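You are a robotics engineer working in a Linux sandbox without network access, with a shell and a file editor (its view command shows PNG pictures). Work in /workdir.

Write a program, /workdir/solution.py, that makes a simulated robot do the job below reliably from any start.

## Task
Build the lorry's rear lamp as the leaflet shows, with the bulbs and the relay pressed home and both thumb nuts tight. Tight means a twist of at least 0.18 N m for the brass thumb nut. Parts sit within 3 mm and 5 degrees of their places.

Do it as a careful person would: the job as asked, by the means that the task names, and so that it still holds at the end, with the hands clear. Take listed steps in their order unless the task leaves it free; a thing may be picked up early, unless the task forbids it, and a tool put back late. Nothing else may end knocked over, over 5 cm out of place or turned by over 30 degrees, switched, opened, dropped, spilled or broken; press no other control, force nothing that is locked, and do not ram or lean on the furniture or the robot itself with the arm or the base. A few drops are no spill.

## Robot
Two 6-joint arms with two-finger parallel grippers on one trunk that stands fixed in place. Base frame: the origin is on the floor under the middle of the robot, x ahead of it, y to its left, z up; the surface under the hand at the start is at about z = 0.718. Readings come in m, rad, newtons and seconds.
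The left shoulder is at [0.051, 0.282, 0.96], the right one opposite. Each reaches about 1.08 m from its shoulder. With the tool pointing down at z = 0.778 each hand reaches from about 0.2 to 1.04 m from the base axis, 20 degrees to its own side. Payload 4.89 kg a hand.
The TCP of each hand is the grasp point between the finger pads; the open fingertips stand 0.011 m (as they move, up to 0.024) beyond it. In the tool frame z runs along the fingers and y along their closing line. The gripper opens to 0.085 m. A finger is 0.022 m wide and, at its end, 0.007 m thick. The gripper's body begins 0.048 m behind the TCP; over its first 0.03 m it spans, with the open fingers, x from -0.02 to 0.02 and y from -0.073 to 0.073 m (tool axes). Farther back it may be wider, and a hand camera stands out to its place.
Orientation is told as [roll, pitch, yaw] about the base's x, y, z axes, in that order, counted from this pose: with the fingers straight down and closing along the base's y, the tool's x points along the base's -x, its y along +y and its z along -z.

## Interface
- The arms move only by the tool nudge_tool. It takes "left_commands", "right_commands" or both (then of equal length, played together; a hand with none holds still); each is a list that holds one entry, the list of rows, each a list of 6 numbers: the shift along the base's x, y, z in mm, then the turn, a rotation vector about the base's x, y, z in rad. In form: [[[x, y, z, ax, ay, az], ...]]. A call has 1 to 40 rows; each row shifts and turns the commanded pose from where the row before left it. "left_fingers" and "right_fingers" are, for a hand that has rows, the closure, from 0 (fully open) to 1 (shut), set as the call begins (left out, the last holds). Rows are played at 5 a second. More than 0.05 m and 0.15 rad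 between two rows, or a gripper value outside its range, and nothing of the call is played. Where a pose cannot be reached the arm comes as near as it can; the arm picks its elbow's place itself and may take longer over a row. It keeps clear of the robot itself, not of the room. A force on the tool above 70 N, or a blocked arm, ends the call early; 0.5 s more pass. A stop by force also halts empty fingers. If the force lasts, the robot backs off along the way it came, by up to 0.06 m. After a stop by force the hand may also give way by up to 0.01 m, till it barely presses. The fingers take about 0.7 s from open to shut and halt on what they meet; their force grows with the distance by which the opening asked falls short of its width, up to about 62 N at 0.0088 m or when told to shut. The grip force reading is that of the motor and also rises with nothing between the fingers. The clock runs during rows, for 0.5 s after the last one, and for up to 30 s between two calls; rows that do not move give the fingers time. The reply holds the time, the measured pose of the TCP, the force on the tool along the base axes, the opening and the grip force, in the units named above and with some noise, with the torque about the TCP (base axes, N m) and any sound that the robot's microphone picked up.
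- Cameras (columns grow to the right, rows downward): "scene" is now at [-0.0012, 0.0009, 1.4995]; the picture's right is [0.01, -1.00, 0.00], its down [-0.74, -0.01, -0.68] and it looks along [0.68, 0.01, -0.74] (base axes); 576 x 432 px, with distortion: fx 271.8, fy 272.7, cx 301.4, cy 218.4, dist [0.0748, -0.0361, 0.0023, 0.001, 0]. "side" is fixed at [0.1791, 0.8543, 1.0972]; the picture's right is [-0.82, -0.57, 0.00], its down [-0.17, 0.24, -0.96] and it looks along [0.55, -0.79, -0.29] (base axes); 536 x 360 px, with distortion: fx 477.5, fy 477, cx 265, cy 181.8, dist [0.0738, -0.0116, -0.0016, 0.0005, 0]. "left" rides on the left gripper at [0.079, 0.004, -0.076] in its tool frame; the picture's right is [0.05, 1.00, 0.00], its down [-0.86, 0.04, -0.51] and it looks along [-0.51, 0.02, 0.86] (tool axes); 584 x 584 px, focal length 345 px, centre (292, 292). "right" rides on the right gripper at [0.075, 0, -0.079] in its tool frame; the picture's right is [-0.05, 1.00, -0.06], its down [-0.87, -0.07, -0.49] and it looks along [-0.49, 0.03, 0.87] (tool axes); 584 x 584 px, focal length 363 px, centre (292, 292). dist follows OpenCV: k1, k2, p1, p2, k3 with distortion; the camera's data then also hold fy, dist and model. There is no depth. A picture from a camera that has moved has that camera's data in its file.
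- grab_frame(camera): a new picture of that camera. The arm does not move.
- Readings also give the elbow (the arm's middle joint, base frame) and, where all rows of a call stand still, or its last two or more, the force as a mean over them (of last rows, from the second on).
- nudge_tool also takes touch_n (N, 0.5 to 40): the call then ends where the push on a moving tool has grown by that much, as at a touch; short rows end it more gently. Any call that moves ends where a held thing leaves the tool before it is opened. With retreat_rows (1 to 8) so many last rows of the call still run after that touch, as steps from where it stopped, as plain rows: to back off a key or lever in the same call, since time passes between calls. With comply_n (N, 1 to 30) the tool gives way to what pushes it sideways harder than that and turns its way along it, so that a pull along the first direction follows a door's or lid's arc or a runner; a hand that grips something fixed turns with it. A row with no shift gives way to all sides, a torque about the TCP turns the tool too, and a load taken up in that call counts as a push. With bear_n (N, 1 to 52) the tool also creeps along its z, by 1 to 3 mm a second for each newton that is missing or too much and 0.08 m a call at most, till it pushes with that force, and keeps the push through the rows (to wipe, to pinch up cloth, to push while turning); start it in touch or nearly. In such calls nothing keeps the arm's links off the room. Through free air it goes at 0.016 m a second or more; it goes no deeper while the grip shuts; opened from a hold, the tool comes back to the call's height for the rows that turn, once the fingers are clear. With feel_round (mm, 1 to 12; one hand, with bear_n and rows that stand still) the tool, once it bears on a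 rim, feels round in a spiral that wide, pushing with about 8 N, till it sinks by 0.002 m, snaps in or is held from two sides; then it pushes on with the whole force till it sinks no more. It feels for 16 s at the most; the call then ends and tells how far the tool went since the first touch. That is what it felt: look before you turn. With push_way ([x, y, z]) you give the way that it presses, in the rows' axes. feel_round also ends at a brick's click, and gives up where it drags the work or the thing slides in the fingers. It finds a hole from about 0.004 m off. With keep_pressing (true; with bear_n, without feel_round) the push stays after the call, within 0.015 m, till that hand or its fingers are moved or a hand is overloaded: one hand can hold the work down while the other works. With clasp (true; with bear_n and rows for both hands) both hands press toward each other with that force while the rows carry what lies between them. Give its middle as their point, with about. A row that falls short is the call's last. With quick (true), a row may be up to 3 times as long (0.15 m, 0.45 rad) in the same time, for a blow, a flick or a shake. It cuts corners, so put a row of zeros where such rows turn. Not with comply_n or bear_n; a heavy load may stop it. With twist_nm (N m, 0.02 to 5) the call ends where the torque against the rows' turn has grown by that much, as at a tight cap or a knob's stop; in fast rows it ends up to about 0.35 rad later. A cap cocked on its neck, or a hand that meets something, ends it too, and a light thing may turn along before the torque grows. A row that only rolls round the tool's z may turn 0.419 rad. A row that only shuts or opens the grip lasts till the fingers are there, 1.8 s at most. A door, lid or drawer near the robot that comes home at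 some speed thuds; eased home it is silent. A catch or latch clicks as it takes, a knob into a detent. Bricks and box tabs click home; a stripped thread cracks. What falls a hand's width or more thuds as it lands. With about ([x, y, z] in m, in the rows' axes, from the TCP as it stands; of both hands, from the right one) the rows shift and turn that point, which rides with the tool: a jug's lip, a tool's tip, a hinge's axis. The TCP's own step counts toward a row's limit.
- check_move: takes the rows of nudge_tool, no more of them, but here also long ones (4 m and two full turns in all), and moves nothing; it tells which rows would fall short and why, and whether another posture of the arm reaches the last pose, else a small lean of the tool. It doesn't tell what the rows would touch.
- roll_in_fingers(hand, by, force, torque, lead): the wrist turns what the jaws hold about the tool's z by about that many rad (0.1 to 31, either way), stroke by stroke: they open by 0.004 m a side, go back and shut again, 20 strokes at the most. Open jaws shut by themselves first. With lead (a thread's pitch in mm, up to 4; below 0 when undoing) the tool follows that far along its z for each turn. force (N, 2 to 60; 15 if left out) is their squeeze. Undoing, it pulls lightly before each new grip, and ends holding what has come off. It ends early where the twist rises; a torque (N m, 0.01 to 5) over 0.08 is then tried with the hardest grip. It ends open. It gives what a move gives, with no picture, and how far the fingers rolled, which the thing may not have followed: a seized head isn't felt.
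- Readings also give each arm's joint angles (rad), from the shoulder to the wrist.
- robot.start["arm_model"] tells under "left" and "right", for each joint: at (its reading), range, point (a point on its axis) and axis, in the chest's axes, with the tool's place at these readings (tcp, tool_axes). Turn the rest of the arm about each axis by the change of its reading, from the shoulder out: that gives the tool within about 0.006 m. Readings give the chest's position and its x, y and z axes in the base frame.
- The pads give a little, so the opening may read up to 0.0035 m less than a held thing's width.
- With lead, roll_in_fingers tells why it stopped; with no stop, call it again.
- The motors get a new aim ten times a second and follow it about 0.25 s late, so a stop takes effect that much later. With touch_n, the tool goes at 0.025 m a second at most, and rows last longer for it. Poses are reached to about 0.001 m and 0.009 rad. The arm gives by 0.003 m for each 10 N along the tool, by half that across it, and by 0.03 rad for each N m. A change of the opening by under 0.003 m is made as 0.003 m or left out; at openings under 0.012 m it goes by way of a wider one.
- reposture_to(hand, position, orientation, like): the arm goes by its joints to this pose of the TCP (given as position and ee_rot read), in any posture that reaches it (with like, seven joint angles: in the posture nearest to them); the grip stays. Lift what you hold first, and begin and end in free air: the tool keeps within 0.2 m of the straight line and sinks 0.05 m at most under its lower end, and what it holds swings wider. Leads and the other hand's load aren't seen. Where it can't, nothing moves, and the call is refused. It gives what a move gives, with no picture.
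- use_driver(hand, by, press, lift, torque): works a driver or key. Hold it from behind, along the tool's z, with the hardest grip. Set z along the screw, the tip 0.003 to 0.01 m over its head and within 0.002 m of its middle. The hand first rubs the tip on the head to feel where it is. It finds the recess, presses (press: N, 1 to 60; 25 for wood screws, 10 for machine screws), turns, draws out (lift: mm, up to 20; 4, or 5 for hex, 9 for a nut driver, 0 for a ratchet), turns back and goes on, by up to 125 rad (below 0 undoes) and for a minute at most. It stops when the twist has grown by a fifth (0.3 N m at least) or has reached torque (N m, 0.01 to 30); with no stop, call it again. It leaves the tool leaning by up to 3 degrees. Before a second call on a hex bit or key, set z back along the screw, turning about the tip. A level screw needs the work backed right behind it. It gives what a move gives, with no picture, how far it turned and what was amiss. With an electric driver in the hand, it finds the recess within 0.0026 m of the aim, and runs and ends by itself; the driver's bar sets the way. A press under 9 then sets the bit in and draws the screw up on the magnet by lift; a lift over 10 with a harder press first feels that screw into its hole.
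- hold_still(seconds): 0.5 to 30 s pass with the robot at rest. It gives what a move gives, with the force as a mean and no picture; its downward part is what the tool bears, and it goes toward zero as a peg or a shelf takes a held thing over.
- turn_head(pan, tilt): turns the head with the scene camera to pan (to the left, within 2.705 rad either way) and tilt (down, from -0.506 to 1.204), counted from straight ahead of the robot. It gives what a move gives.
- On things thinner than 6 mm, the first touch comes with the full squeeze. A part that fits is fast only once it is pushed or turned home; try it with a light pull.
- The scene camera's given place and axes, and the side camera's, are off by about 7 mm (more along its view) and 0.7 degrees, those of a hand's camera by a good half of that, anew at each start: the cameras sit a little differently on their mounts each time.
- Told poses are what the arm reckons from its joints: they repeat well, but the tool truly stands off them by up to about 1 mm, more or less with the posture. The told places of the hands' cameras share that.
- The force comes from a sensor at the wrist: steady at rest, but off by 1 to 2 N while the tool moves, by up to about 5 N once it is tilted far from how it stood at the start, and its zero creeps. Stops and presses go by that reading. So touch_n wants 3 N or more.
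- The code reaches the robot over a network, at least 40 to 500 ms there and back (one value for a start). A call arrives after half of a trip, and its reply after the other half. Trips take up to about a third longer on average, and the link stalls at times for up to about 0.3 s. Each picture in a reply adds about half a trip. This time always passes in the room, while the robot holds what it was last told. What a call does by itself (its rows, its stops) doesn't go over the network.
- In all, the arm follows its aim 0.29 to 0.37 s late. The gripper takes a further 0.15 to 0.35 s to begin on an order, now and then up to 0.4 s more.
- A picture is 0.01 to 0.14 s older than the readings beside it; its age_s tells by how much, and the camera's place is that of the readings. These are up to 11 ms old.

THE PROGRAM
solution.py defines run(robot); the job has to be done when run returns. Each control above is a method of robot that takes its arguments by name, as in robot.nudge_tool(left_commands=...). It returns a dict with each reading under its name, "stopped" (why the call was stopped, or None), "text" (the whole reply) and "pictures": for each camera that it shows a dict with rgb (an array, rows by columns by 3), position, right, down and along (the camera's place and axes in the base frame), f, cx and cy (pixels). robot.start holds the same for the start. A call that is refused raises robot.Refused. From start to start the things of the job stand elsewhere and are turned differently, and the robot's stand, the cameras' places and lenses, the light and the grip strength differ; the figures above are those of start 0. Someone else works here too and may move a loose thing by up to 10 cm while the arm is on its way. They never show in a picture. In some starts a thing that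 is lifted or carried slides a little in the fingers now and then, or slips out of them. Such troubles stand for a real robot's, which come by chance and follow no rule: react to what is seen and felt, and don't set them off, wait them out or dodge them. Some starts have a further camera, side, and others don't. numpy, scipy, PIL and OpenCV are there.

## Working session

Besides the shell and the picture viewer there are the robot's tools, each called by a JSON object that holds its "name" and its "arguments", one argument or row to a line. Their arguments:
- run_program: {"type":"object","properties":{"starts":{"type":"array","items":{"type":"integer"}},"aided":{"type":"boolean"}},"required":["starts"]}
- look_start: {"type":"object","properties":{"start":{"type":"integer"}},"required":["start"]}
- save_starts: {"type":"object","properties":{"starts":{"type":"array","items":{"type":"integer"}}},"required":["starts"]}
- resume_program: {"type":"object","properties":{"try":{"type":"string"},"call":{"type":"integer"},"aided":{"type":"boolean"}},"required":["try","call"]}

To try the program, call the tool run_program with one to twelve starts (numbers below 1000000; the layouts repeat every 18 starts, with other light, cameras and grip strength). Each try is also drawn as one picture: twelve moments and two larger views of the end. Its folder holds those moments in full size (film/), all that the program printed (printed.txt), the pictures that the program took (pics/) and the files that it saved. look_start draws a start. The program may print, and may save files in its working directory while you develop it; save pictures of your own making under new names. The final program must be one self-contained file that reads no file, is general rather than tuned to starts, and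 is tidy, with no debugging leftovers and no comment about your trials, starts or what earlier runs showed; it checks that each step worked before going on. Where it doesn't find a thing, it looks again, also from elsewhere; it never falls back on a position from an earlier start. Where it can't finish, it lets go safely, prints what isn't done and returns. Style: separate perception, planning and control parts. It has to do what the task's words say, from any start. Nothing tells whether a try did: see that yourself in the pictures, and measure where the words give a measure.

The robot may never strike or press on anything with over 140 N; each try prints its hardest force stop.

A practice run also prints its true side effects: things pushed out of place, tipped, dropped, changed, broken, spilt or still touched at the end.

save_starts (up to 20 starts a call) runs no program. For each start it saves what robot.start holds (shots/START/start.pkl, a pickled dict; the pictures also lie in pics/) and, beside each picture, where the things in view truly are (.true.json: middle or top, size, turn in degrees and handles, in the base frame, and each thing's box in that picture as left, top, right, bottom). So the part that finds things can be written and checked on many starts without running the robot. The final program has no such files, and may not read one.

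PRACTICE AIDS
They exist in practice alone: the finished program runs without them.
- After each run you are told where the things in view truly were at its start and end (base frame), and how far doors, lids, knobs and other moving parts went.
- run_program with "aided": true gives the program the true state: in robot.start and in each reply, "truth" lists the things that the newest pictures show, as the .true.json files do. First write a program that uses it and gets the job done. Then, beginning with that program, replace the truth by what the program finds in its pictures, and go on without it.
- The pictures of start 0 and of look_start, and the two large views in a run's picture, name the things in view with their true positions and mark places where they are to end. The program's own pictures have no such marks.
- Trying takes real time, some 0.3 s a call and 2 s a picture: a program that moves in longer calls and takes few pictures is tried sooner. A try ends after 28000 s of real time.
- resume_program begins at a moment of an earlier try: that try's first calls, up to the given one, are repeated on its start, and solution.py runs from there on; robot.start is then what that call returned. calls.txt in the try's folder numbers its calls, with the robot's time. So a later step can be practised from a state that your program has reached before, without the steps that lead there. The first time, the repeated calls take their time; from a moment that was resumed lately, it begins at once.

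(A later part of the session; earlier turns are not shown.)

```bash
cd /workdir; cat src/m_scout.py src/n_fitter.py src/z_job.py
```

```text
# ======================================================================================
# Control: looking round
# ======================================================================================

class Scout:
    """Takes the cameras to where they are needed and keeps the site up to date."""

    # For the left hand: x and y in the housing's drawing, distance, yaw, tilts about the base's x and y, picture row.
    CALIBRATION = [(-20, 0, 0.30, 0, 0, 0, 0.0), (-20, 0, 0.25, 0, 0, -22, -0.25), (-20, 0, 0.25, 0, -25, 0, -0.25),
                   (-20, 0, 0.21, 0, 0, 0, -0.45), (-20, 0, 0.27, -80, 0, 0, -0.25), (-20, 0, 0.25, -150, 0, 0, -0.25),
                   (-20, 0, 0.25, -40, 0, 15, -0.25), (-20, 0, 0.25, 70, 0, 0, -0.25),
                   (-30, -170, 0.35, 0, 0, 15, -0.2), (-220, -120, 0.35, 0, 0, 15, -0.2),
                   (-220, 80, 0.35, 0, 0, 15, -0.2)]
    SURVEY = [(-60, 130), (-60, -190), (-260, -170), (-430, -150), (-430, 50), (-250, 40), (-290, 240), (-440, 240)]

    def __init__(self, robot, arms):
        self.robot, self.arms, self.site = robot, arms, None

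    def look(self, hand, target, distance, yaw=0, tilt=(0, 0), row=-0.25):
        """A list of one view of the target, or of none if the hand can't get one."""
        mirror = hand.arm.outward[1]
        tool = plan_view(hand.arm, hand.camera, self.site, target, distance, mirror * yaw * DEG,
                         np.array([mirror * tilt[0], tilt[1], 0]) * DEG, row)
        if tool is None:
            return []
        try:
            self.arms.travel(hand, tool, self.site.skyline(), OPEN)
        except Mishap:
            return []
        return [hand.look()]

    def overview(self):
        """The head camera's picture, with the arms out of the way, and the housing's rough pose in it."""
        for hand in self.arms.hands:
            self.arms.park(hand)
        for head in (None, (0.0, 0.85), (0.25, 0.75), (-0.25, 0.95)):
            if head:
                self.robot.turn_head(pan=head[0], tilt=head[1])
            view = View(self.robot.grab_frame(camera="scene")["pictures"]["scene"])
            pose, score = spot_housing(view, TABLE_HEIGHT + 0.02)
            if score > 0.4:
                return view, pose
        raise Trouble("the lamp's housing is not to be seen")

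    def measure_housing(self, hand):
        """Calibrates a hand's camera on the housing. Gives the housing's pose and the kit's scale."""
        guess = self.site.housing
        for farther in (0.0, 0.04, 0.02):
            views = []
            for x, y, distance, yaw, *tilt, row in self.CALIBRATION:
                target = guess.to_world(np.array([hand.arm.outward[1] * x, y, 0]) * self.site.kit.mm)
                views += self.look(hand, target, distance + farther, yaw, tilt, row)
            hand.mount_error, pose, scale, scores = calibrate(views, guess)
            if (scores > 0.35).sum() >= 7:
                return pose, scale
            guess = self.overview()[1]
        raise Trouble("the lamp's housing can't be measured")

    def set_up(self):
        """Finds the housing, what stands round it, and the parts."""
        overview, pose = self.overview()
        self.site, views = Site(pose, Kit(0.97)), []
        for hand in reversed(self.arms.hands):
            pose, scale = self.measure_housing(hand)
            if not views:
                self.site = Site(pose, Kit(scale))
            elif norm(self.site.frame.p - pose.p) < 4 * MM:
                hand.bias = self.site.frame.p - pose.p
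                hand.aim = hand.aim.shifted(hand.bias)
                frame = Pose(self.site.frame.p, turn(EZ * bearing(pose.x + self.site.frame.x)))
                self.site = Site(frame, Kit((scale + self.site.kit.scale) / 2))
            self.arms.skyline = self.site.skyline()
            views += self.survey(hand)
        site = self.site
        site.leaflet = find_leaflet(site, best_views(views, site.at(0, 230).p, 0.2, 8))
        site.cloth = find_cloth(site, overview)
        self.follow_housing()
        self.take_stock(views, site.parts)
        return site

    def take_stock(self, views, parts):
        """Finds these parts afresh, kind by kind, in views of the whole table."""
        site = self.site
        for part in parts:
            part.pose = None
        for thorough, kind in itertools.product((False, True), dict.fromkeys(part.kind for part in site.parts)):
            missing = [part for part in parts if part.kind is kind and not part.pose]
            tiles = self.tiles(site.cradle.p, 0.16) if kind is site.kit.bezel and not thorough else self.tiles()
            if missing:
                find_parts(site, missing, views, tiles, thorough)

    def follow_housing(self):
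        """Looks whether the housing, which lies loose, has moved, and notes where to."""
        site = self.site
        for reach in (0.0, 0.03, 0.12):
            views = self.look(self.arms.working, site.housing.p, 0.28 + 0.5 * reach, row=-0.15)
            pose = housing_near(site, views, reach)
            if pose:
                if norm(pose.p - site.housing.p) > 0.4 * MM or angle_between(pose.x, site.housing.x) > 0.15 * DEG:
                    site.move_housing(pose)
                return
        raise Trouble("the lamp's housing is no longer to be seen")

    def survey(self, hand, yaw=0):
        return [view for x, y in self.SURVEY
                for view in self.look(hand, self.site.at(hand.arm.outward[1] * x, y, -15).p, 0.3, yaw, (0, 15), -0.2)]

    def tiles(self, near=np.zeros(3), within=np.inf):
        """The middles of squares that cover the table, or the part of it near a point."""
        spots = [self.site.at(x, y).p for x in range(-495, 590, 90) for y in range(-300, 420, 90)
                 if abs(x) > 160 or y < 250]
        return [self.site.floor(spot) for spot in spots if norm(flat(spot - near)) < within]

    def whereabouts(self, part, last):
        """Where a part may be: where it last was, the likeliest places round there, then those all over the table."""
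        for attempt in range(0 if last else 2, 5):
            if attempt < 2:
                yield last
                hand, spot = self.arms.nearest(last.p), self.site.floor(part.kind.middle(last))
                views = [view for yaw, tilt in ((-45, 15), (45, 15), (0, -10))
                         for view in self.look(hand, spot, 0.3, yaw + 50 * attempt, (0, tilt), -0.15)]
                tiles = self.tiles(spot, 0.19)
            else:
                views = [view for hand in self.arms.hands for view in self.survey(hand, 30 * (attempt % 3 - 1))]
                tiles = self.tiles()
                self.take_stock(views, [part] + [other for other in self.site.parts if not other.seated])
                if part.pose:
                    yield part.pose
            for thorough in (False, True):
                for pose, _ in candidates(self.site, [part], views, tiles, thorough)[:2]:
                    yield pose

    def close_ups(self, part, aside):
        """A steep view of a part, and a slanting one from about the side on which its tilt shows best."""
        hand, distance = self.arms.nearest(part.middle), 0.175 + 0.55 * part.kind.radius
        across = hand.arm.outward[1] * wrap(2 * bearing(part.pose.z) + np.pi) / 2 / DEG
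        yaw = aside + (across if abs(part.pose.z[2]) < 0.7 else 30)
        slanting = self.look(hand, part.middle, distance + 0.02, yaw, (0, -20), -0.2)
        return self.look(hand, part.middle, distance, yaw - np.copysign(70, yaw), (0, 0), -0.3) + slanting

    def inspect(self, part, earlier_looks):
        """Measures a part from close by, each time from other sides, and searches for it if it isn't where it was."""
        tried = []
        for guess in self.whereabouts(part, part.pose):
            spot = part.kind.middle(guess)
            looks = sum(norm(spot - other) < 0.008 for other in tried)
            part.pose = guess
            views = self.close_ups(part, (0, -25, 25)[(earlier_looks + looks) % 3]) if looks < 3 else []
            part.pose = examine(self.site, part, views) if views else None
            if part.pose:
                return
            tried.append(spot)
        raise Trouble(f"a {part.kind.name} is not to be found")

    def sees_in(self, part, seat, height=0.0):
        """Whether the working hand, from where it is, sees the part at this height in its seat."""
        view = self.arms.working.look()
        self.follow_housing()
        part.pose = seat.at(height)
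        return seen_at(self.site.kit, part.kind, part.pose, mask_lenses(self.site, part, view))


# ======================================================================================
# Control: handling the parts
# ======================================================================================

class Fitter:
    """Picks parts up, sets them in, presses them home and tightens them."""

    NUT_TORQUE = 0.3
    HARDEST_PRESS = 54.0

    def __init__(self, arms, scout):
        self.arms, self.scout, self.site, self.kit = arms, scout, scout.site, scout.site.kit

    def bring(self, part, seat):
        """Takes a part to its seat, with as many looks and new grips as that needs.

        One glance can't tell whether the bezel is down at both ends, so it is always measured again.
        """
        shunned, why = [], "it kept needing a new grip"
        for attempt in range(12):
            try:
                self.scout.inspect(part, attempt)
                if part.is_in(seat):
                    return
                plan = plan_transfer([hand.arm for hand in self.arms.hands], self.site, part, seat, shunned)
                if plan is None:
                    raise Mishap("no grip has room")
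                shunned.append(plan.pick.tool)
                hand = self.arms.hand_of(plan.arm)
                self.take(hand, part, plan)
                self.set_down(hand, plan)
                if plan.place is seat and self.scout.sees_in(part, seat) and part.kind is not self.kit.bezel:
                    return
            except Mishap as mishap:
                why = str(mishap)
                self.let_go()
                self.scout.follow_housing()
        raise Trouble(f"a {part.kind.name} did not get to its seat: {why}")

    def take(self, hand, part, plan):
        """Grips a part, provided it still lies where it was seen; the long bezel firmly, so that it stays level."""
        tool, width = plan.pick.tool, plan.grip.width
        self.arms.travel(hand, clear_of(tool, part.kind, part.pose), self.site.obstacles(), plan.pick.opening)
        hand.settle()
        view = mask_lenses(self.site, part, hand.look())
        if view.sees(part.middle) and not seen_at(self.kit, part.kind, part.pose, view):
            raise Mishap("it was no longer where it had been seen")
        if not hand.move([tool], 0.005, touch_n=5):
            hand.settle()
        if norm(hand.tool.p - tool.p) > 3 * MM:
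            raise Mishap("the fingers did not get round it")
        hand.set_fingers(width - SQUEEZE)
        if abs(hand.opening - width) > 3 * MM:
            hand.set_fingers(max(plan.pick.opening, hand.opening + 6 * MM))
            raise Mishap("the fingers did not close on it")
        if part.kind is self.kit.bezel:
            hand.set_fingers(width - 3 * SQUEEZE)
        miss = hand.tool.inverse() @ tool
        hand.part, hand.grip, hand.width = part, plan.grip, hand.opening
        hand.held = Pose(miss.p * (1, 0, 1), miss.R) @ plan.grip.pose.inverse()

    def set_down(self, hand, plan):
        """Sets the held part in its place and lets go. What sits fast there, or is the bezel half on, stays."""
        place = plan.place
        tool = plan.put.tool.shifted(-EZ * place.release) @ (hand.held @ plan.grip.pose).inverse()
        above = tool.shifted(EZ * (place.rim + 0.016))
        is_there = norm(flat(tool.p - hand.aim.p)) < 0.01
        if not is_there or self.draw_out(hand, above):
            self.arms.travel(hand, above, self.site.obstacles(hand.part))
            height = self.lower(hand, tool, place)
            stays = -4 * MM < height < (place.rim - 6 * MM if place.ledge else place.inside)
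            if not stays and self.draw_out(hand, above):
                raise Mishap("it would not go in")
            hand.shift(EZ * max(place.release - height, 0.5 * MM), stride=0.005)
        self.release(hand, plan.put.opening, place.release)

    def draw_out(self, hand, above):
        """Lifts the held part, unless it proves to sit fast. Gives whether it came."""
        start = hand.aim
        if hand.move([above], 0.005, touch_n=7) and hand.holds:
            hand.move([start], 0.005, rest=1)
            return False
        return True

    def lower(self, hand, tool, place):
        """Lowers the held part till it rests, and again a little aside if it lands short. Gives how high it then is."""
        hand.check_hold()
        stopped = hand.move([tool.shifted(EZ * (place.rim + 0.008))], 0.005, touch_n=5)
        if not stopped:
            hand.settle()
        for rim in (place.rim, place.ledge) if place.ledge else ():
            stopped = stopped or hand.move([tool.shifted(EZ * (rim + 0.006))], 0.003, touch_n=5)
            stopped = stopped or hand.follow(wiggle(hand.aim, 0.01), touch_n=10)
        height = self.touch_down(hand, tool, place)
        for aside in () if place.ledge else spiral():
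            if height > place.inside:
                over = tool.shifted(EZ * (max(height, place.rim) + 3 * MM) + aside)
                hand.move([hand.aim.shifted(EZ * (over.p - hand.aim.p)), over], 0.004, touch_n=7)
                height = self.touch_down(hand, tool, place)
        return height

    def touch_down(self, hand, tool, place):
        """Gives the height at which the held part stops. Only a push tells the relay's springy slots from their rim."""
        hand.shift(-EZ * (hand.height_over(tool) + 0.008), stride=0.002, touch_n=5)
        height = hand.height_over(tool)
        if hand.part.kind is self.kit.relay and place.inside < height < place.rim + 2 * MM:
            hand.shift(-0.008 * EZ, stride=0.003)
            height = hand.height_over(tool)
            hand.shift(0.008 * EZ, stride=0.005)
        return height

    def release(self, hand, opening, drop=0.0):
        """Opens the fingers, notes where the part will rest and lifts the hand clear of it."""
        part, hand.part = hand.part, None
        pose = (hand.tool @ hand.held).shifted(-drop * EZ)
        part.pose = pose if hand.holds else part.kind.resting(pose.R, self.site.floor(part.kind.middle(pose)))
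        hand.set_fingers(opening)
        hand.move([clear_of(hand.aim, part.kind, pose)], 0.012, rest=1)

    def let_go(self):
        """Frees the working hand: what it still holds is put down in the open."""
        hand = self.arms.working
        if hand.part and hand.holds:
            hand.part.pose = hand.tool @ hand.held
            above = plan_aside(hand.arm, hand.grip, self.site, hand.part).put.tool.shifted(0.035 * EZ)
            corners = route(hand.arm, hand.aim, above, self.site.obstacles(hand.part), hand.opening, hand.load)
            hand.move(corners, 0.03, rest=1)
            if hand.holds:
                hand.shift(-0.05 * EZ, stride=0.003, touch_n=5)
        if hand.part:
            self.release(hand, hand.width + 0.012)
        else:
            hand.shift(way_up(hand.aim) * 0.03, stride=0.012)

    def hover_over(self, point, width, part):
        """Brings an upright hand above a point that its fingertips are to reach. Gives the hand and that pose."""
        tools = [Pose(point + EZ * fingertip(width), turn(EZ * yaw * DEG) @ TOOL_DOWN) for yaw in range(0, 360, 15)]
        options = [(best_stance(hand.arm, tools, width, self.site.obstacles(part)), hand) for hand in self.arms.hands]
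        stance, hand = min(options, key=lambda option: option[0].cost - (option[1] is self.arms.working))
        if not stance.tool:
            raise Trouble(f"there is no room for the hand at a {part.kind.name}")
        above = clear_of(stance.tool, part.kind, part.pose)
        self.arms.travel(hand, above, self.site.obstacles(), min(stance.opening, width + 0.01))
        hand.play([REST] * 3)
        hand.settle()
        return hand, stance.tool

    def press_home(self, part, seat):
        """Presses on a part's top with shut fingers, ever harder, till it has snapped in and well beyond."""
        hand, tool = self.hover_over(seat.at(seat.home + part.kind.height).p, 0.0, part)
        above, idle, enough, snapped = hand.aim, hand.force[2], self.HARDEST_PRESS, False

        def feel_top():
            touched = hand.move([tool.shifted(-0.006 * EZ)], 0.002, touch_n=4)
            return (hand.tool.p - tool.p)[2] if touched else -np.inf

        if not -3 * MM < feel_top() < min(4.5 * MM, seat.rim) - seat.home:
            raise Mishap("it did not stand in its socket")
        for _ in range(18):
            stopped = hand.shift(-0.0025 * EZ)
            if not snapped and any(sound in hand.heard for sound in ("snap", "click")):
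                snapped, enough = True, min(enough, hand.force[2] - idle + 12)
            if stopped or hand.force[2] - idle > enough:
                break
        hand.move([above], 0.01, rest=1)
        proud = feel_top()
        hand.move([above], 0.01, rest=1)
        if not -3 * MM < proud < (2.2 if snapped else 1.2) * MM:
            raise Mishap("it did not snap home")
        if not self.scout.sees_in(part, seat, seat.home):
            raise Mishap("it was not seen in its socket")

    def tighten(self, nut, seat):
        """Runs a thumb nut down its stud till it is tight on the bezel, and tries it once more."""
        hand, tool = self.hover_over(seat.at(seat.home + 7 * self.kit.mm).p, nut.kind.grips[0].width, nut)
        stops = []
        for _ in range(7):
            upright = Pose(tool.p, swing(hand.aim.z, -EZ) @ hand.aim.R)
            if hand.move([upright], 0.004, touch_n=5) and norm(hand.tool.p - tool.p) > 3 * MM:
                raise Mishap("the fingers did not get round it")
            hand.settle()
            stopped = hand.call("roll_in_fingers", hand=hand.side, by=20, force=15, torque=self.NUT_TORQUE, lead=1.0)
            hand.aim = hand.tool
            stops += [stopped] if stopped else []
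            if len(stops) == 2:
                break
        hand.move([clear_of(hand.aim, nut.kind, seat.pose)], 0.012, rest=1)
        if not any("torque asked" in why for why in stops):
            raise Mishap("it did not come tight")
        if not self.scout.sees_in(nut, seat, seat.home):
            raise Mishap("it was not seen down on the bezel")


# ======================================================================================
# The job
# ======================================================================================

def leaflet_steps(site):
    """The steps in the leaflet's order, each as its name, the kind and colour of its part, and its seat."""
    for kind, seats in site.seats.items():
        sides = {1: [""], 2: ["left ", "right "], 3: ["left ", "middle ", "right "]}[len(seats)]
        for index, seat in enumerate(seats):
            yield sides[index] + kind.name, kind, LENS_COLOURS[index] if kind is site.kit.lens else None, seat


def do_step(fitter, kind, colour, seat):
    """Fits one part, the one with most room round it, and makes it fast if it is to be."""
    site, kit, why = fitter.site, fitter.kit, None
    loose = [part for part in site.parts if part.kind is kind and not part.seated and colour in (None, part.colour)]
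    part = max(loose, key=lambda part: elbow_room(site, part))
    fasten = {kit.bulb: fitter.press_home, kit.relay: fitter.press_home, kit.nut: fitter.tighten}.get(kind)
    for _ in range(3):
        try:
            fitter.bring(part, seat)
            if fasten:
                fasten(part, seat)
            part.seated = True
            return
        except Mishap as mishap:
            why = mishap
            fitter.let_go()
            fitter.scout.follow_housing()
    raise Trouble(f"a {kind.name} is not fast: {why}")


def run(robot):
    arms, fitter, to_do = Arms(robot), None, ["the whole lamp"]
    try:
        scout = Scout(robot, arms)
        steps = list(leaflet_steps(scout.set_up()))
        fitter, to_do = Fitter(arms, scout), [name for name, *_ in steps]
        for name, *step in steps:
            do_step(fitter, *step)
            to_do.remove(name)
    except (Trouble, Mishap, robot.Refused) as trouble:
        print(f"Stopped: {trouble}.")
        if fitter:
            fitter.let_go()
    if arms.working:
        arms.park(arms.working)
    print("Not done: " + ", ".join(to_do) + "." if to_do else "The lamp is built.")
```

```bash
cd /workdir; cat dev/bz3.py; echo ------; cat dev/bz5.py; echo -----; cat dev/bench.py; echo -----; cat dev/trace.py; echo ----; cat dev/e42.py; ls runs | tail -12
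```

```text
exec(open('/workdir/dev/lib.py').read())
import time
def wall_edge(radius, z, x, way):
    points = ring(radius, z, x)
    return [(points[i:i + 5], way * unit(flat(points[i + 2]) - x * EX)) for i in range(0, 48, 4)]
def rings(kit):
    marks=[m for x,_ in SOCKETS for m in [(ring(28.85,10,x),EZ),(ring(33.9,10,x),EZ)]+wall_edge(28.85,0,x,-1)+wall_edge(36,0,x,1)+wall_edge(36,8,x,1)]
    return Shape(kit.mm,[],marks,(0,0,5))
def in_hand(shape, pose, view):
    tool=view.tool; about=pose.to_world(shape.middle)
    free = freedoms([0.002*tool.x,0.0003*tool.y,0.002*tool.z], [0.03*tool.y,0.03*pose.z,0.004*tool.x])
    guesses = [pose.turned(turn(skew), about) for skew in lattice((pose.z, 4.1 * DEG, 2 * DEG), (tool.y, 8.1 * DEG, 2 * DEG))]
    shifts = lattice((tool.x, 0.0051, 0.001), (tool.z, 0.0061, 0.001))
    return search(shape, guesses, [view], shifts, free, float(sys.argv[3]), 10)
ims=[]; rng=np.random.default_rng(0); E=[]; A=[]
for d in pickle.load(open('/workdir/dev/inhand.pkl','rb'))[int(sys.argv[1])::int(sys.argv[2])]:
    kit=Kit(d['scale']); v=View(unpic(d['pic']),Pose(*d['mount']),Pose(*d['tool']),d['opening']); g=v.tool@Pose(*d['held']); S=rings(kit)
    t0=time.time(); P,s=in_hand(S,g,v); dt=time.time()-t0
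    g2=P.turned(turn(g.z*rng.uniform(-4,4)*DEG+v.tool.y*rng.uniform(-7,7)*DEG),kit.bezel.middle(P)).shifted(v.tool.R@(rng.uniform(-4,4,3)*(1,0.1,1))*MM); Q,s2=in_hand(S,g2,v)
    t=[t for t in d['truth'] if 'bezel' in t['name']][0]
    def dl(a,b): return np.r_[(kit.bezel.middle(a)-kit.bezel.middle(b))@b.R*1000,rotvec_of(b.R.T@a.R)/DEG].round(2)
    z=P.to_world(kit.bezel.points)[:,2]; e=np.r_[(kit.bezel.middle(P)-t['centre'])*1000,(bearing(P.x)/DEG-t['yaw']+90)%180-90,1000*(np.ptp(z)-np.ptp(t['foot_top_z']))]; E.append(np.r_[e,s]); A.append(dl(Q,P))
    if min(s,s2)<0.35 or np.abs(dl(P,g)).max()>1 or np.abs(A[-1]).max()>0.5:
        print(' '.join(('%s s%.2f/%.2f vs plan %s | again %s | truth %s'%(d['run'],s,s2,dl(P,g).round(1),A[-1].round(1),e.round(1))).split()))
        ims.append(draw(v,[(S,P)],size=580,label=d['run']))
print(dt,'truth mean',np.mean(E,0),'sd',np.std(E,0),'min s',np.min(E,0)[-1],'again sd',np.std(A,0)); sheet(ims[-6:],3,'/tmp/m.png')
------
exec(open('/workdir/dev/lib.py').read())
import json
def plain_run(run):
    s=int(run.split('start')[1]); g={}; exec(open(f'/workdir/dev/st_{s}.py').read(),g); S=g['STATE']; st=pickle.load(open(f'/workdir/shots/{s}/start.pkl','rb'))
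    site=Site(Pose(*S['frame']),Kit(S['scale'])); H={h:Hand(None,h,st) for h in ('left','right')}
    def view(n):
        f=glob.glob(f'/workdir/runs/{run}/pics/{n:03d}_*.png')[0]; h=f.split('_')[-1][:-4]; d=json.load(open(f[:-3]+'json')); d['rgb']=cv2.imread(f)[:,:,::-1]
        m,b=S['hands'][h]; d['position']=np.array(d['position'])+b
        return View(d,Pose(*m),View(d).told@H[h].camera.inverse(),OPEN)
    return site,view
def show(tag,site,v,v2):
    P=housing_near(site,[v2],0.0)
    if P: site.move_housing(P)
    kit=site.kit; o=[]
    for seat in site.seats[kit.lens]:
        pose=seat.pose; ray=unit(kit.lens.middle(pose)-v.eye.p); ac=unit(cross(ray,v.eye.y))
        Q,s=fit(kit.lens.shape,pose,[v],freedoms([0.002*ac,0.002*cross(ray,ac)]))
        o.append('%.2f/%.1f/%s'%(s,norm(Q.p-pose.p)*1000,colour_at(kit.lens.middle(pose),0.007,[v])))
    print(tag,*o)
if __name__=='__main__':
    for run,ns in (('030_start213',(438,469,517,550,584,588,586,519,521,552,555)),('030_start216',(489,527,563,596,491,494,529,531))):
        site,view=plain_run(run)
        for n in ns: show(f'{run} {n}',site,view(n),view(n))
    for run in [r for r in sorted(os.listdir('runs')) if r[:3] in ('028','029')]:
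        R=Run(run); n=[k[1] for k in R.K if k[0]=='seen' and k[2]['kind']=='bezel'][-1]; show(run,R.site,R.view(n),R.view(n))
-----

def bench(robot, done=('reflector','bulb','lens')):
    _R[0]=r=Logged(robot)
    st=dict(r.hold_still(seconds=0.5)); st['arm_model']=STATE['model']
    st['pictures']={h:r.grab_frame(camera=h)['pictures'][h] for h in ('left','right')}
    r.start=st; arms=Arms(r); scout=Scout(r,arms)
    for h in arms.hands:
        m,b=STATE['hands'][h.side]; h.mount_error=Pose(*m); h.bias=np.array(b); h.aim=h.tool
    site=scout.site=_SITE[0]=Site(Pose(*STATE['frame']),Kit(STATE['scale'])); site.leaflet=Solid(Pose(*STATE['leaflet'][0]),STATE['leaflet'][1])
    _keep('site',frame=site.frame,scale=site.kit.scale,**{h.side:h.mount_error for h in arms.hands},bias={h.side:h.bias for h in arms.hands})
    arms.skyline=site.skyline(); arms.working=max(arms.hands,key=lambda h:norm(h.tool.p-h.arm.berth.p))
    for kind,seats in site.seats.items():
        if kind.name in done:
            for p,seat in zip([p for p in site.parts if p.kind is kind],seats): p.pose,p.seated=seat.at(seat.home),True
    return r,arms,scout,site,Fitter(arms,scout)
def tr(hand,tag='',names=('bezel','lens')):
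    T=_R[0].grab_frame(camera=hand.side)['truth']; site=_SITE[0]; o=[]; z0=site.frame.p[2]
    for t in T:
        if any(n in t['name'] for n in names):
            o.append('%s%s y%s t%s z%s'%(t['name'][:3],np.round(site.housing.to_local(np.array(t['centre']))*1000).astype(int).tolist(),t['yaw'],t['tilt'],[round(1000*(x-z0)) for x in t['foot_top_z']]))
    log('T',_n(),tag,' '.join(o))
    return T
def grab_bezel(robot):
    r,arms,scout,site,fitter=B=bench(robot); kit=site.kit
    scout.follow_housing()
    bz=site.parts[0]; seat=site.seats[kit.bezel][0]
    t=[t for t in tr(arms.working,'start') if 'bezel' in t['name']][0]
    bz.pose=Pose(np.array(t['centre'])-EZ*0.005,turn(EZ*t['yaw']*DEG)); scout.inspect(bz,0)
    plan=plan_transfer([h.arm for h in arms.hands],site,bz,seat); hand=arms.hand_of(plan.arm); fitter.take(hand,bz,plan)
    tool=plan.put.tool@(hand.held@plan.grip.pose).inverse()
    arms.travel(hand,tool.shifted(EZ*(seat.rim+0.016)),site.obstacles(bz))
    return B,bz,seat,plan,hand,tool
def ft(hand,tool,base=None,tag=''):
    R=_SITE[0].housing.R; w=np.r_[hand.force@R,hand.reading('wrist_torque')@R]
    if base is not None: log('F',_n(),tag,'d',((hand.tool.p-tool.p)@R*1000).round(1),(rotvec_of(hand.tool.R@tool.R.T)@R/DEG).round(1),'F',(w-base)[:3].round(1),'M',(w-base)[3:].round(2),hand.heard)
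    return w
-----

import time as _time
MID={'bezel':5,'lens':28,'reflector':13,'relay':9.5,'thumb nut':7.5,'bulb':23.5}
_R=[None]; _SITE=[None]
def drawn(site,p): return site.frame.to_local(p)/site.kit.mm
def vs_truth(kind,pose):
    if pose is None: return 'None'
    site=_SITE[0]; m=pose.to_world([0,0,MID[kind.name]*site.kit.mm]); ts=[t for t in (_R[0].truth or []) if kind.name in t['name']]
    o='at%s t%.0f'%(drawn(site,m).round(1),angle_between(pose.z,EZ)/DEG)
    if ts:
        t=min(ts,key=lambda t:norm(m-t['centre'])); o+=' err%s T%s'%(((m-t['centre'])*1000).round(1),t['tilt'])
    return ' '.join(o.split())
def _wrap(owner,name,after=None,before=None):
    f=owner[name] if isinstance(owner,dict) else getattr(owner,name)
    def g(*a,**k):
        if before: before(*a,**k)
        t=_time.process_time()
        try: r=f(*a,**k)
        except (Mishap,Trouble) as e:
            log('!!',name,type(e).__name__,e,'#%d'%_R[0].n); raise
        if after: after(r,*a,**k)
        return r
    owner.__setitem__(name,g) if isinstance(owner,dict) else setattr(owner,name,g)
G=globals()
def _n(): return '#%d'%_R[0].n
def _ex(r,site,part,views): _SITE[0]=site; log('EXAMINE',_n(),part.kind.name,vs_truth(part.kind,r),'s%.2f'%match(part.kind.shape,r,views) if r else 'was '+vs_truth(part.kind,part.pose)); _keep('examine',kind=part.kind.name,guess=part.pose,pose=r)
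_wrap(G,'examine',_ex)
def _seen(r,kit,kind,pose,view):
    shape=kit.globe if kind is kit.bulb else kind.shape; ray=unit(kind.middle(pose)-view.eye.p); ac=unit(cross(ray,view.eye.y))
    P,s=fit(shape,pose,[view],freedoms([0.002*ac,0.002*cross(ray,ac)]))
    log('SEEN' if r else 'NOTSEEN',_n(),kind.name,vs_truth(kind,pose),'s%.2f'%s,((P.p-pose.p)*1000).round(1)); _keep('seen',kind=kind.name,pose=pose,r=r)
_wrap(G,'seen_at',_seen)
def _pl(p,arms,site,part,seat,shunned=()):
    log('PLAN',part.kind.name,p and '%s c%.1f tilt%d/%d w%.0f op%.0f/%.0f %s'%('LR'[arms.index(p.arm)],p.cost,round(angle_between(p.pick.tool.z,-EZ)/DEG),round(angle_between(p.put.tool.z,-EZ)/DEG),p.grip.width*1000,p.pick.opening*1000,p.put.opening*1000,'seat' if p.place is seat else drawn(site,p.place.pose.p).round()))
_wrap(G,'plan_transfer',_pl)
_KF=open('keep.pkl','wb')
def _keep(what,**k): _pk.dump((what,_R[0].n,{a:((b.p,b.R) if isinstance(b,Pose) else b) for a,b in k.items()}),_KF); _KF.flush()
def _su(site,sc):
    _SITE[0]=site; log('SITE',site.frame.p*1000,bearing(site.frame.x)/DEG,site.kit.scale,[h.bias*1000 for h in sc.arms.hands])
    _keep('site',frame=site.frame,scale=site.kit.scale,**{h.side:h.mount_error for h in sc.arms.hands},bias={h.side:h.bias for h in sc.arms.hands})
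    keep=_R[0].truth; _R[0].truth=list(_R[0].all.values())
    for p in site.parts: log('FOUND',p.kind.name,vs_truth(p.kind,p.pose))
    _R[0].truth=keep
_wrap(Scout,'set_up',_su)
_wrap(Scout,'measure_housing',lambda r,s,h:log('CAL',_n(),h.side,r[0].p*1000,bearing(r[0].x)/DEG,r[1]))
def _ca(r,site,parts,views,tiles,thorough=False):
    if _SITE[0] or thorough: _SITE[0]=site; log('SEARCH',_n(),thorough,parts[0].kind.name,[drawn(site,parts[0].kind.middle(p)).round().tolist() for p,_ in r[:3]])
_wrap(G,'candidates',_ca)
for _m in ('take','set_down','press_home','tighten','bring'): _wrap(Fitter,_m)
def _lb(s,hand,tool,place):
    if _R[0].truth is not None: hand.look(); log('INHAND',_n(),vs_truth(hand.part.kind,hand.tool@hand.held))
_wrap(Fitter,'lower',lambda r,s,hand,tool,place:log('LOWER',_n(),((hand.tool.p-tool.p)*1000).round(1)),_lb)
_wrap(Fitter,'draw_out',lambda r,s,hand,above:log('DRAW',_n(),r))
_wrap(Fitter,'let_go',before=lambda s:log('LETGO',_n()))
def _hn(r,site,views,reach):
    t=[t for t in (_R[0].truth or []) if 'housing' in t['name']]
    log('HOUSING',_n(),r and '%s %.2f s%.2f'%(drawn(site,r.p)[:2].round(1),wrap(bearing(r.x)-bearing(site.frame.x))/DEG,match(site.kit.housing,r,views)),t and drawn(site,np.array(t[0]['centre']))[:2].round(1)); _keep('housing',pose=r)
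_wrap(G,'housing_near',_hn)
_wrap(G,'do_step',before=lambda f,kind,colour,seat:log('==== STEP',kind.name,colour or '',_n(),'t%.0f'%f.arms.hands[0].readings['time']))
_run=run
def run(robot):
    _R[0]=Logged(robot)
    try: _run(_R[0])
    except Exception:
        import traceback; log(traceback.format_exc()); raise
    log('END')
----

def run(robot):
    (r,arms,scout,site,fitter),bz,seat,plan,hand,tool=grab_bezel(robot); H=site.housing
    hand.move([tool.shifted(EZ*(seat.rim+0.006))],0.005); hand.settle(); hand.play([REST]*4); base=ft(hand,tool); tr(hand,'above')
    path=wiggle(hand.aim,0.01)
    for k in range(0,len(path),20):
        s=hand.follow(path[k:k+20],touch_n=10); ft(hand,tool,base,'wig %s'%bool(s)); tr(hand)
    for k in range(4):
        hand.shift(-0.002*EZ,rest=3); w=ft(hand,tool,base,'down')
    tr(hand)
    home=hand.aim
    for nm,way in (('+y',H.y),('-y',-H.y),('+x',H.x),('-x',-H.x)):
        for d in (1,2,3):
            hand.move([home.shifted(way*d*MM)],rest=3); ft(hand,tool,base,nm)
        tr(hand)
        hand.move([home],rest=3); ft(hand,tool,base,'home')
    for k in range(4):
        hand.shift(0.005*EZ,rest=3); w=ft(hand,tool,base,'up')
        if k%2: tr(hand)
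030_start216
030_start217
030_start218
030_start219
030_start220
030_start221
030_start222
030_start223
032_start216
033_start216
034_start213
035_start213
```

```bash
cd /workdir; cat dev/logger.py; cat dev/sum.sh; cat dev/last.sh; cat dev/cl.sh
```

```text
import pickle as _pk
np.set_printoptions(precision=2,suppress=True,linewidth=220)
_LOG=open('log.txt','w')
def log(*a): print(*a,file=_LOG,flush=True)
class Logged:
    def __init__(s,r):
        s.all={}; s.r=r; s.Refused=r.Refused; s.n=0; s.f=open('calls.pkl','wb'); s.start=r.start; s.truth=r.start.get('truth'); s.dump('start',{},r.start)
    def dump(s,name,kw,rep):
        rep=dict(rep)
        if rep.get('pictures'): rep['pictures']={c:dict(p,rgb=cv2.imencode('.png',np.ascontiguousarray(p['rgb']))[1]) for c,p in rep['pictures'].items()}
        _pk.dump((name,kw,rep),s.f); s.f.flush()
    def __getattr__(s,name):
        def f(**kw):
            rep=getattr(s.r,name)(**kw); s.n+=1; s.dump(name,kw,rep)
            if name=='grab_frame': s.truth=rep.get('truth'); s.all.update({(t['name'],tuple(t['centre'])):t for t in s.truth or []})
            h=kw.get('hand') or ('left' if 'left_commands' in kw else 'right' if 'right_commands' in kw else None)
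            o={k:(round(v,3) if isinstance(v,float) else v) for k,v in kw.items() if 'commands' not in k and k!='hand'}
            t='  #%d %s %s'%(s.n,name[:5],o or '')
            if h and h+'_position' in rep:
                if h+'_commands' in kw: t+=' %drows'%len(kw[h+'_commands'][0])
                ex={k:v for k,v in rep.items() if not k.startswith(('left','right','chest','head','time','stopped','text','pictures','truth'))}
                t+=' %s t%.0f p%s r%s F%s T%s op%.1f g%.0f %s %s'%(h[0],rep['time'],np.array(rep[h+'_position'])*1000,np.round(np.array(rep[h+'_ee_rot'])/DEG,1),np.array(rep[h+'_wrist_force']),np.array(rep[h+'_wrist_torque']),rep[h+'_opening']*1000,rep[h+'_gripper_force'],ex or '',(rep['stopped'] or '').replace("; the commanded pose now lies on the row's line, as far along as the tool got",''))
            log(' '.join(t.split()))
            return rep
        return f
cd /workdir; B=$1; shift
for s in "$@"; do echo "#### $s"; grep -v '^ *#' runs/${B}_start$s/log.txt | python3 -c "
import sys,re
L=[l.rstrip() for l in sys.stdin]
def big(l,t):
    m=re.search(r'err\[([^\]]*)\]',l)
    return m and sum(float(x)**2 for x in m.group(1).split())>t*t
steps=[[]]
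for l in L:
    if l.startswith('===='): steps.append([])
    steps[-1].append(l)
for l in steps[0]:
    if l.startswith('FOUND') and ('None' in l or big(l,14 if 'relay' in l else 5)) or l.startswith('!!') or l.startswith('SITE'): print(l[:150])
for st in steps[1:]:
    if any(l.startswith(('!!','NOTSEEN','SEARCH','Trace')) for l in st):
        for l in st:
            if not l.startswith(('SEEN','LETGO')) and not (l.startswith('HOUSING') and 'None' not in l): print(l[:130])
print('LOWER',' '.join(st[0].split()[2][:3]+':'+','.join(l.rstrip(' ]').split()[-1] for l in st if l.startswith('LOWER')) for st in steps[1:]))
print([l for l in L if l.startswith('HOUSING')][-1:])
"; done
cd /workdir; for r in $(ls runs | tail -${1:-1}); do echo $r; grep -v '^ *#' runs/$r/log.txt | tr -s ' ' | cut -c1-${2:-200}; done
cd /workdir; awk -v a=$2 -v b=$3 '{ if ($1 ~ /^#/) n=substr($1,2)+0; if (n>=a && n<=b) print }' runs/$1/log.txt | grep -v grab_ | sed -e "s/the force on the tool changed by as much as was asked/TOUCH/; s/; the commanded pose is now the measured one//; s/stopped in row/@/; s/(left hand)//; s/(right hand)//; s/, 'push_way': .0, 0, -1.//; s/'the \(right\|left\) tool went since the first touch': //; s/nudge //; s/'//g; s/\(right\|left\)_fingers/f/; s/{stops so far[^}]*}//" | cut -c1-${4:-260}
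```

```bash
cd /workdir; cat dev/ed.py; cat dev/lib.py | head -60; for r in $(ls runs | grep -E '^0(28|29|30)_'); do echo -n "$r: "; grep -v '^ *#' runs/$r/log.txt | awk '/STEP bezel/{f=1;next} /STEP/{f=0} f' | grep -E '^(LOWER|DRAW|PLAN|!!)' | sed -e 's/#[0-9]*//; s/PLAN bezel/P/; s/ op[0-9/]*//; s/ w[0-9]*//' | tr -s ' ' | cut -c1-40 | tr '\n' '|' | cut -c1-200; echo; done
```

```text
def sub(f,a,b):
    f='/workdir/'+f; s=open(f).read(); assert s.count(a)==1,(f,a,s.count(a)); open(f,'w').write(s.replace(a,b))
def between(f,a,z,b):
    f='/workdir/'+f; s=open(f).read(); assert s.count(a)==1,(f,a,s.count(a)); i=s.index(a); j=s.index(z,i+1) if z else len(s); open(f,'w').write(s[:i]+b+s[j:])
import glob,pickle,sys,os
for _f in sorted(glob.glob('/workdir/src/[a-y]_*.py')): exec(compile(open(_f).read(),_f,'exec'))
np.set_printoptions(precision=2,suppress=True,linewidth=200)
R0=np.diag([-1.,1.,-1.])
CAL=pickle.load(open('/workdir/dev/cal.pkl','rb'))
def mount(e): return Pose(e[:3]*1e-3,turn(e[3:6]*1e-3))
def load(f,h,m=Pose()):
    d=pickle.load(open(f,'rb')); l=d['last']
    v=View(d['pic'],m,Pose(l[h+'_position'],Rotation.from_euler('xyz',l[h+'_ee_rot']).as_matrix()@R0),l[h+'_opening']); v.d=d
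    return v
def draw(view,items,zoom=3,size=None,label='',mask=False):
    """crop round first item with outline dots"""
    lines=[Outline(s,p,view,5) for s,p in items]
    uv=np.vstack([l.uv for l in lines]+[view.project(items[0][1].p)[None]]); c=(uv.min(0)+uv.max(0))/2; r=np.ptp(uv,axis=0).max()/2*1.15+8
    W=size or int(2*r*zoom); z=W/(2*r)
    M=np.array([[z,0,W/2-c[0]*z],[0,z,W/2-c[1]*z]]); src=view.rgb[:,:,::-1].copy()
    if mask: src[...,2]=np.where(view.clear>0,src[...,2],np.minimum(src[...,2].astype(int)+50,255))
    im=cv2.warpAffine(src,M,(W,W),flags=cv2.INTER_CUBIC)
    for l in lines:
        for p,e in zip(l.uv,l.evidence(l.uv)):
            q=(M@np.r_[p,1]*16).round().astype(int); cv2.circle(im,tuple(q),18,(0,255,0) if e>0.4 else (255,0,255),-1,cv2.LINE_AA,4)
    cv2.putText(im,label,(3,14),0,.5,(0,255,255),1,cv2.LINE_AA)
    return im
def sheet(ims,cols,out='/workdir/pics/m.png'):
    ims=list(ims); H=max(i.shape[0] for i in ims);W=max(i.shape[1] for i in ims)
    ims=[cv2.copyMakeBorder(i,0,H-i.shape[0],0,W-i.shape[1],cv2.BORDER_CONSTANT) for i in ims]
    while len(ims)%cols: ims.append(np.zeros_like(ims[0]))
    cv2.imwrite(out,np.vstack([np.hstack(ims[i:i+cols]) for i in range(0,len(ims),cols)]))
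def calls(run):
    out=[]; f=open('/workdir/runs/%s/calls.pkl'%run,'rb')
    while True:
        try: out.append(pickle.load(f))
        except EOFError: return out
def unpic(p): return dict(p,rgb=cv2.imdecode(p['rgb'],1))
exec(open('/workdir/dev/cals.txt').read())
def cal(s,h):
    c=np.array(CALS[s,h]); return Pose(c[:3],turn(c[3:6])),Pose(c[6:9],turn(EZ*c[9])),Kit(c[10])
def views_of(run,mounts=None):
    s=int(run.split('start')[1]); rd={}; out={}
    for i,(n,kw,rep) in enumerate(calls(run)):
        if n!='grab_frame': rd.update(rep)
        elif kw['camera'] in ('left','right'):
            h=kw['camera']; m=mounts[h] if mounts else cal(s,h)[0]
            v=View(unpic(rep['pictures'][h]),m,Pose(rd[h+'_position'],Rotation.from_euler('xyz',rd[h+'_ee_rot']).as_matrix()@R0),rd[h+'_opening']); v.truth=rep.get('truth'); v.side=h; v.n=i; out[i]=v
    return out
def crop(v,c,r,W=300):
    uv=v.project(np.array(c)); k=r*v.f[0]/v.depth(np.array(c)); z=W/2/k
    return cv2.warpAffine(v.rgb[:,:,::-1].copy(),np.array([[z,0,W/2-uv[0]*z],[0,z,W/2-uv[1]*z]]),(W,W),flags=cv2.INTER_CUBIC)
def dataset(run):
    L=open('/workdir/runs/%s/log.txt'%run).read().split('\n'); C={}
    for l in L:
        if l.startswith('CAL'): c=np.array(eval(l[l.index('['):l.index(']')+1])); C[l.split()[1]]=(Pose(c[:3],turn(c[3:6])),Pose(c[6:9],turn(EZ*c[9])),c[10])
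    V=views_of(run,{h:c[0] for h,c in C.items()}); T={}
    for l in L:
        if l.startswith('VIEW'): w=l.split(); V[int(w[1])].tag=w[2:]
    for v in V.values():
        for t in v.truth:
            if any(k in t['name'] for k in ('reflector','bulb','lens','nut','relay','bezel','leaflet','housing')) and not any(norm(np.array(t['centre'])-u['centre'])<0.004 for u in T.values()): T[len(T)]=t
    return list(V.values()),C,list(T.values())
def ds(s):
028_start104: P L c1.6 tilt20/20 seat|LOWER [-0.6 2.3 1.3]|

028_start200: P R c1.8 tilt20/20 seat|LOWER [-1.1 1.4 12.5]|P R c1.3 tilt5/0 seat|DRAW True|LOWER [-0.2 1.6 10.1]|

028_start205: P R c1.2 tilt0/0 seat|LOWER [-0.5 1.2 6.2]|

028_start56: P R c1.7 tilt20/20 seat|LOWER [-0.4 1. 36.7]|

028_start59: P R c2.0 tilt20/20 seat|LOWER [-0.7 1.4 5.3]|

028_start61: P R c1.1 tilt0/0 seat|LOWER [-0.2 -0.2 45.3]|DRAW True|!! set_down Mishap itould not go in |P L c1.1 tilt10/10 seat|LOWER [-1. 1.9 15.2]|P L c1.2 tilt4/0 seat|DRAW True|LOWER [-0.4 0.8 34.5]|

028_start62: P R c1.0 tilt0/0 seat|LOWER [-0.8 0.6 40.6]|

028_start70: P R c1.8 tilt20/20 seat|LOWER [-0.6 1.7 0.8]|

028_start87: P R c1.3 tilt10/10 seat|LOWER [-0.4 1. 39.5]|

028_start96: P L c1.0 tilt0/0 seat|LOWER [-0.7 1.2 6.6]|

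029_start200: P R c1.7 tilt20/20 seat|LOWER [-1.2 1.2 14.7]|P R c1.3 tilt4/0 seat|DRAW True|LOWER [-0.3 1.1 7.4]|

029_start205: P R c1.1 tilt0/0 seat|LOWER [-0.6 2. 1. ]|

029_start61: P R c1.1 tilt0/0 seat|LOWER [-0.3 0.6 37.9]|

029_start70: P R c1.8 tilt20/20 seat|LOWER [-1. 1.7 1.1]|

030_start212: 
030_start213: 
030_start214: 
030_start215: 
030_start216: 
030_start217: 
030_start218: 
030_start219: 
030_start220: 
030_start221: 
030_start222: 
030_start223: grep: runs/030_start212/log.txt: No such file or directory
grep: runs/030_start213/log.txt: No such file or directory
grep: runs/030_start214/log.txt: No such file or directory
grep: runs/030_start215/log.txt: No such file or directory
grep: runs/030_start216/log.txt: No such file or directory
grep: runs/030_start217/log.txt: No such file or directory
grep: runs/030_start218/log.txt: No such file or directory
grep: runs/030_start219/log.txt: No such file or directory
grep: runs/030_start220/log.txt: No such file or directory
grep: runs/030_start221/log.txt: No such file or directory
grep: runs/030_start222/log.txt: No such file or directory
grep: runs/030_start223/log.txt: No such file or directory
```

```bash
cd /workdir; for r in 028_start104 029_start205; do n=$(grep -v '^ *#' runs/$r/log.txt | awk '/STEP bezel/{f=1;next} /STEP/{f=0} f' | grep LOWER | head -1 | sed 's/LOWER #\([0-9]*\).*/\1/'); sh dev/cl.sh $r $((n-13)) $n 190; done
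```

```text
#393 {f: 0.358} 2rows l t756 p[925.3 31.4 751.3] r[ 0.6 -20. -61.6] F[-0.5 0.7 0.3] T[-0.05 -0.02 0. ] op68.8 g52
#394 1rows l t757 p[925.3 31.4 751.3] r[ 0.6 -20. -61.6] F[-0.8 0.5 0.2] T[-0.02 -0.07 0.01] op68.8 g51
#395 13rows l t761 p[785.5 -3. 826.4] r[ 0.4 -20.1 -72.7] F[ 0.1 1. -1.2] T[-0.11 -0.02 -0.01] op68.8 g51
INHAND #396 at[ 0.2 23.3 77.8] t0 err[-0.4 1.2 1.1] T0
#397 {touch_n: 5} 2rows l t763 p[785.8 -3.2 818.4] r[ 0.5 -20.2 -72.7] F[ 0.2 1.1 -0.8] T[-0.1 0.01 -0.02] op68.8 g52
#398 {touch_n: 5} 1rows l t764 p[785.8 -3.2 815.9] r[ 0.4 -20.1 -72.7] F[-0.2 0.9 -1.2] T[-0.1 -0.05 -0.01] op68.8 g52
#399 {touch_n: 10} 40rows l t773 p[784.6 -2.1 812.2] r[ 0.4 -20.1 -72.9] F[ 0.7 0.8 -1.3] T[-0.1 0.06 -0.05] op68.8 g52
#400 {touch_n: 10} 40rows l t782 p[786.6 -2.6 808. ] r[ 0.3 -20. -72.1] F[-0.1 0.3 -1.5] T[-0.04 -0.05 0. ] op68.8 g52
#401 {touch_n: 10} 39rows l t791 p[784.9 -1.7 804.2] r[ 0.5 -20.4 -72.6] F[ 0.8 0.1 -0.8] T[-0.09 -0.05 -0.01] op68.8 g51
#402 {touch_n: 5} 7rows l t793 p[784.9 -1.7 786.1] r[ 0.5 -20.3 -72.6] F[ 0.2 0.5 -0.9] T[-0.04 0.01 -0.02] op68.8 g51
#403 {touch_n: 10} 40rows l t802 p[784.8 -1.2 782.9] r[ 0.6 -20.4 -72.8] F[ 2.6 -0.7 -0.7] T[-0.15 -0.04 0.02] op68.8 g52
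#404 {touch_n: 10} 40rows l t811 p[786.3 -1.5 778.5] r[ 0.6 -20.4 -72.7] F[ 3.8 -0.7 -1.7] T[-0.13 -0.1 -0.54] op68.8 g51
#405 {touch_n: 10} 39rows l t820 p[784.8 -1.1 774.8] r[ 0.3 -20.2 -73. ] F[ 2.3 -1. -1. ] T[-0.05 -0.08 -0.47] op68.8 g51
#406 {touch_n: 5} 12rows l t823 p[785.7 -0.8 761.2] r[ 0.5 -20.4 -72.9] F[1.2 0.6 1. ] T[-0.06 -0.1 -0.27] op68.8 g50 @ 10 : TOUCH
LOWER #406 [-0.6  2.3  1.3]
#382 {f: 0.341} 2rows r t659 p[847.3 -15.4 751.1] r[-0.1 0.1 78.9] F[0.8 0.2 0.3] T[-0.02 0.12 0.01] op70.3 g53
#383 1rows r t660 p[847.3 -15.4 751.1] r[-0.1 0.1 78.9] F[0.9 0.3 0.4] T[-0.03 0.14 -0.02] op70.3 g53
#384 13rows r t663 p[717.6 1.1 827.8] r[-0.4 0.2 58.1] F[ 1.1 0.1 -1.2] T[-0.02 0.14 -0.01] op70.3 g54
INHAND #385 at[ 0.4 24.2 77.6] t0 err[ 0.4 -0.5 -0.2] T0
#386 {touch_n: 5} 2rows r t665 p[717.5 1.1 819.8] r[-0.3 0.3 58.1] F[ 0.6 0.6 -1.7] T[-0.09 0.08 0. ] op70.3 g53
#387 {touch_n: 5} 1rows r t666 p[717.6 1. 817.7] r[-0.3 0.3 58.1] F[ 0.7 0.5 -1.8] T[-0.07 0.08 0.01] op70.3 g53
#388 {touch_n: 10} 40rows r t674 p[715.8 1.5 813.9] r[-0.4 0.2 57.9] F[ 0.6 0.7 -2. ] T[-0.09 0.09 -0.01] op70.3 g53
#389 {touch_n: 10} 40rows r t683 p[717.4 1.5 810.1] r[-0.3 0.1 58.7] F[ 0.7 0.4 -1.8] T[-0.05 0.11 -0.01] op70.3 g53
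#390 {touch_n: 10} 39rows r t692 p[717. 2.1 805.3] r[-0.3 0.2 58.4] F[ 0.6 0. -1.8] T[ 0. 0.06 -0.02] op70.3 g53
#391 {touch_n: 5} 7rows r t694 p[716.6 2.1 787. ] r[-0.3 0.2 58.4] F[ 0.5 0.4 -1.3] T[-0.05 0.06 0.01] op70.3 g53
#392 {touch_n: 10} 40rows r t703 p[715.4 2.6 782.8] r[-0.2 0.3 58.2] F[ 2.2 0.3 -1. ] T[0.01 0.09 0.18] op70.3 g53
#393 {touch_n: 10} 40rows r t712 p[717.3 2.4 778.8] r[-0.3 0.5 58.3] F[-0.5 -0.6 -1.3] T[-0.07 0.01 -0.53] op70.3 g53
#394 {touch_n: 10} 39rows r t720 p[716.8 2.7 775. ] r[-0.3 0.3 58.3] F[ 3.2 -0.7 -1.2] T[-0.04 0.09 -0.35] op70.3 g53
#395 {touch_n: 5} 12rows r t723 p[717. 3.1 761.1] r[-0.4 0.5 58.3] F[1.7 1. 0.4] T[-0.12 0.07 -0.27] op70.3 g53 @ 10 : TOUCH
LOWER #395 [-0.6  2.   1. ]
```

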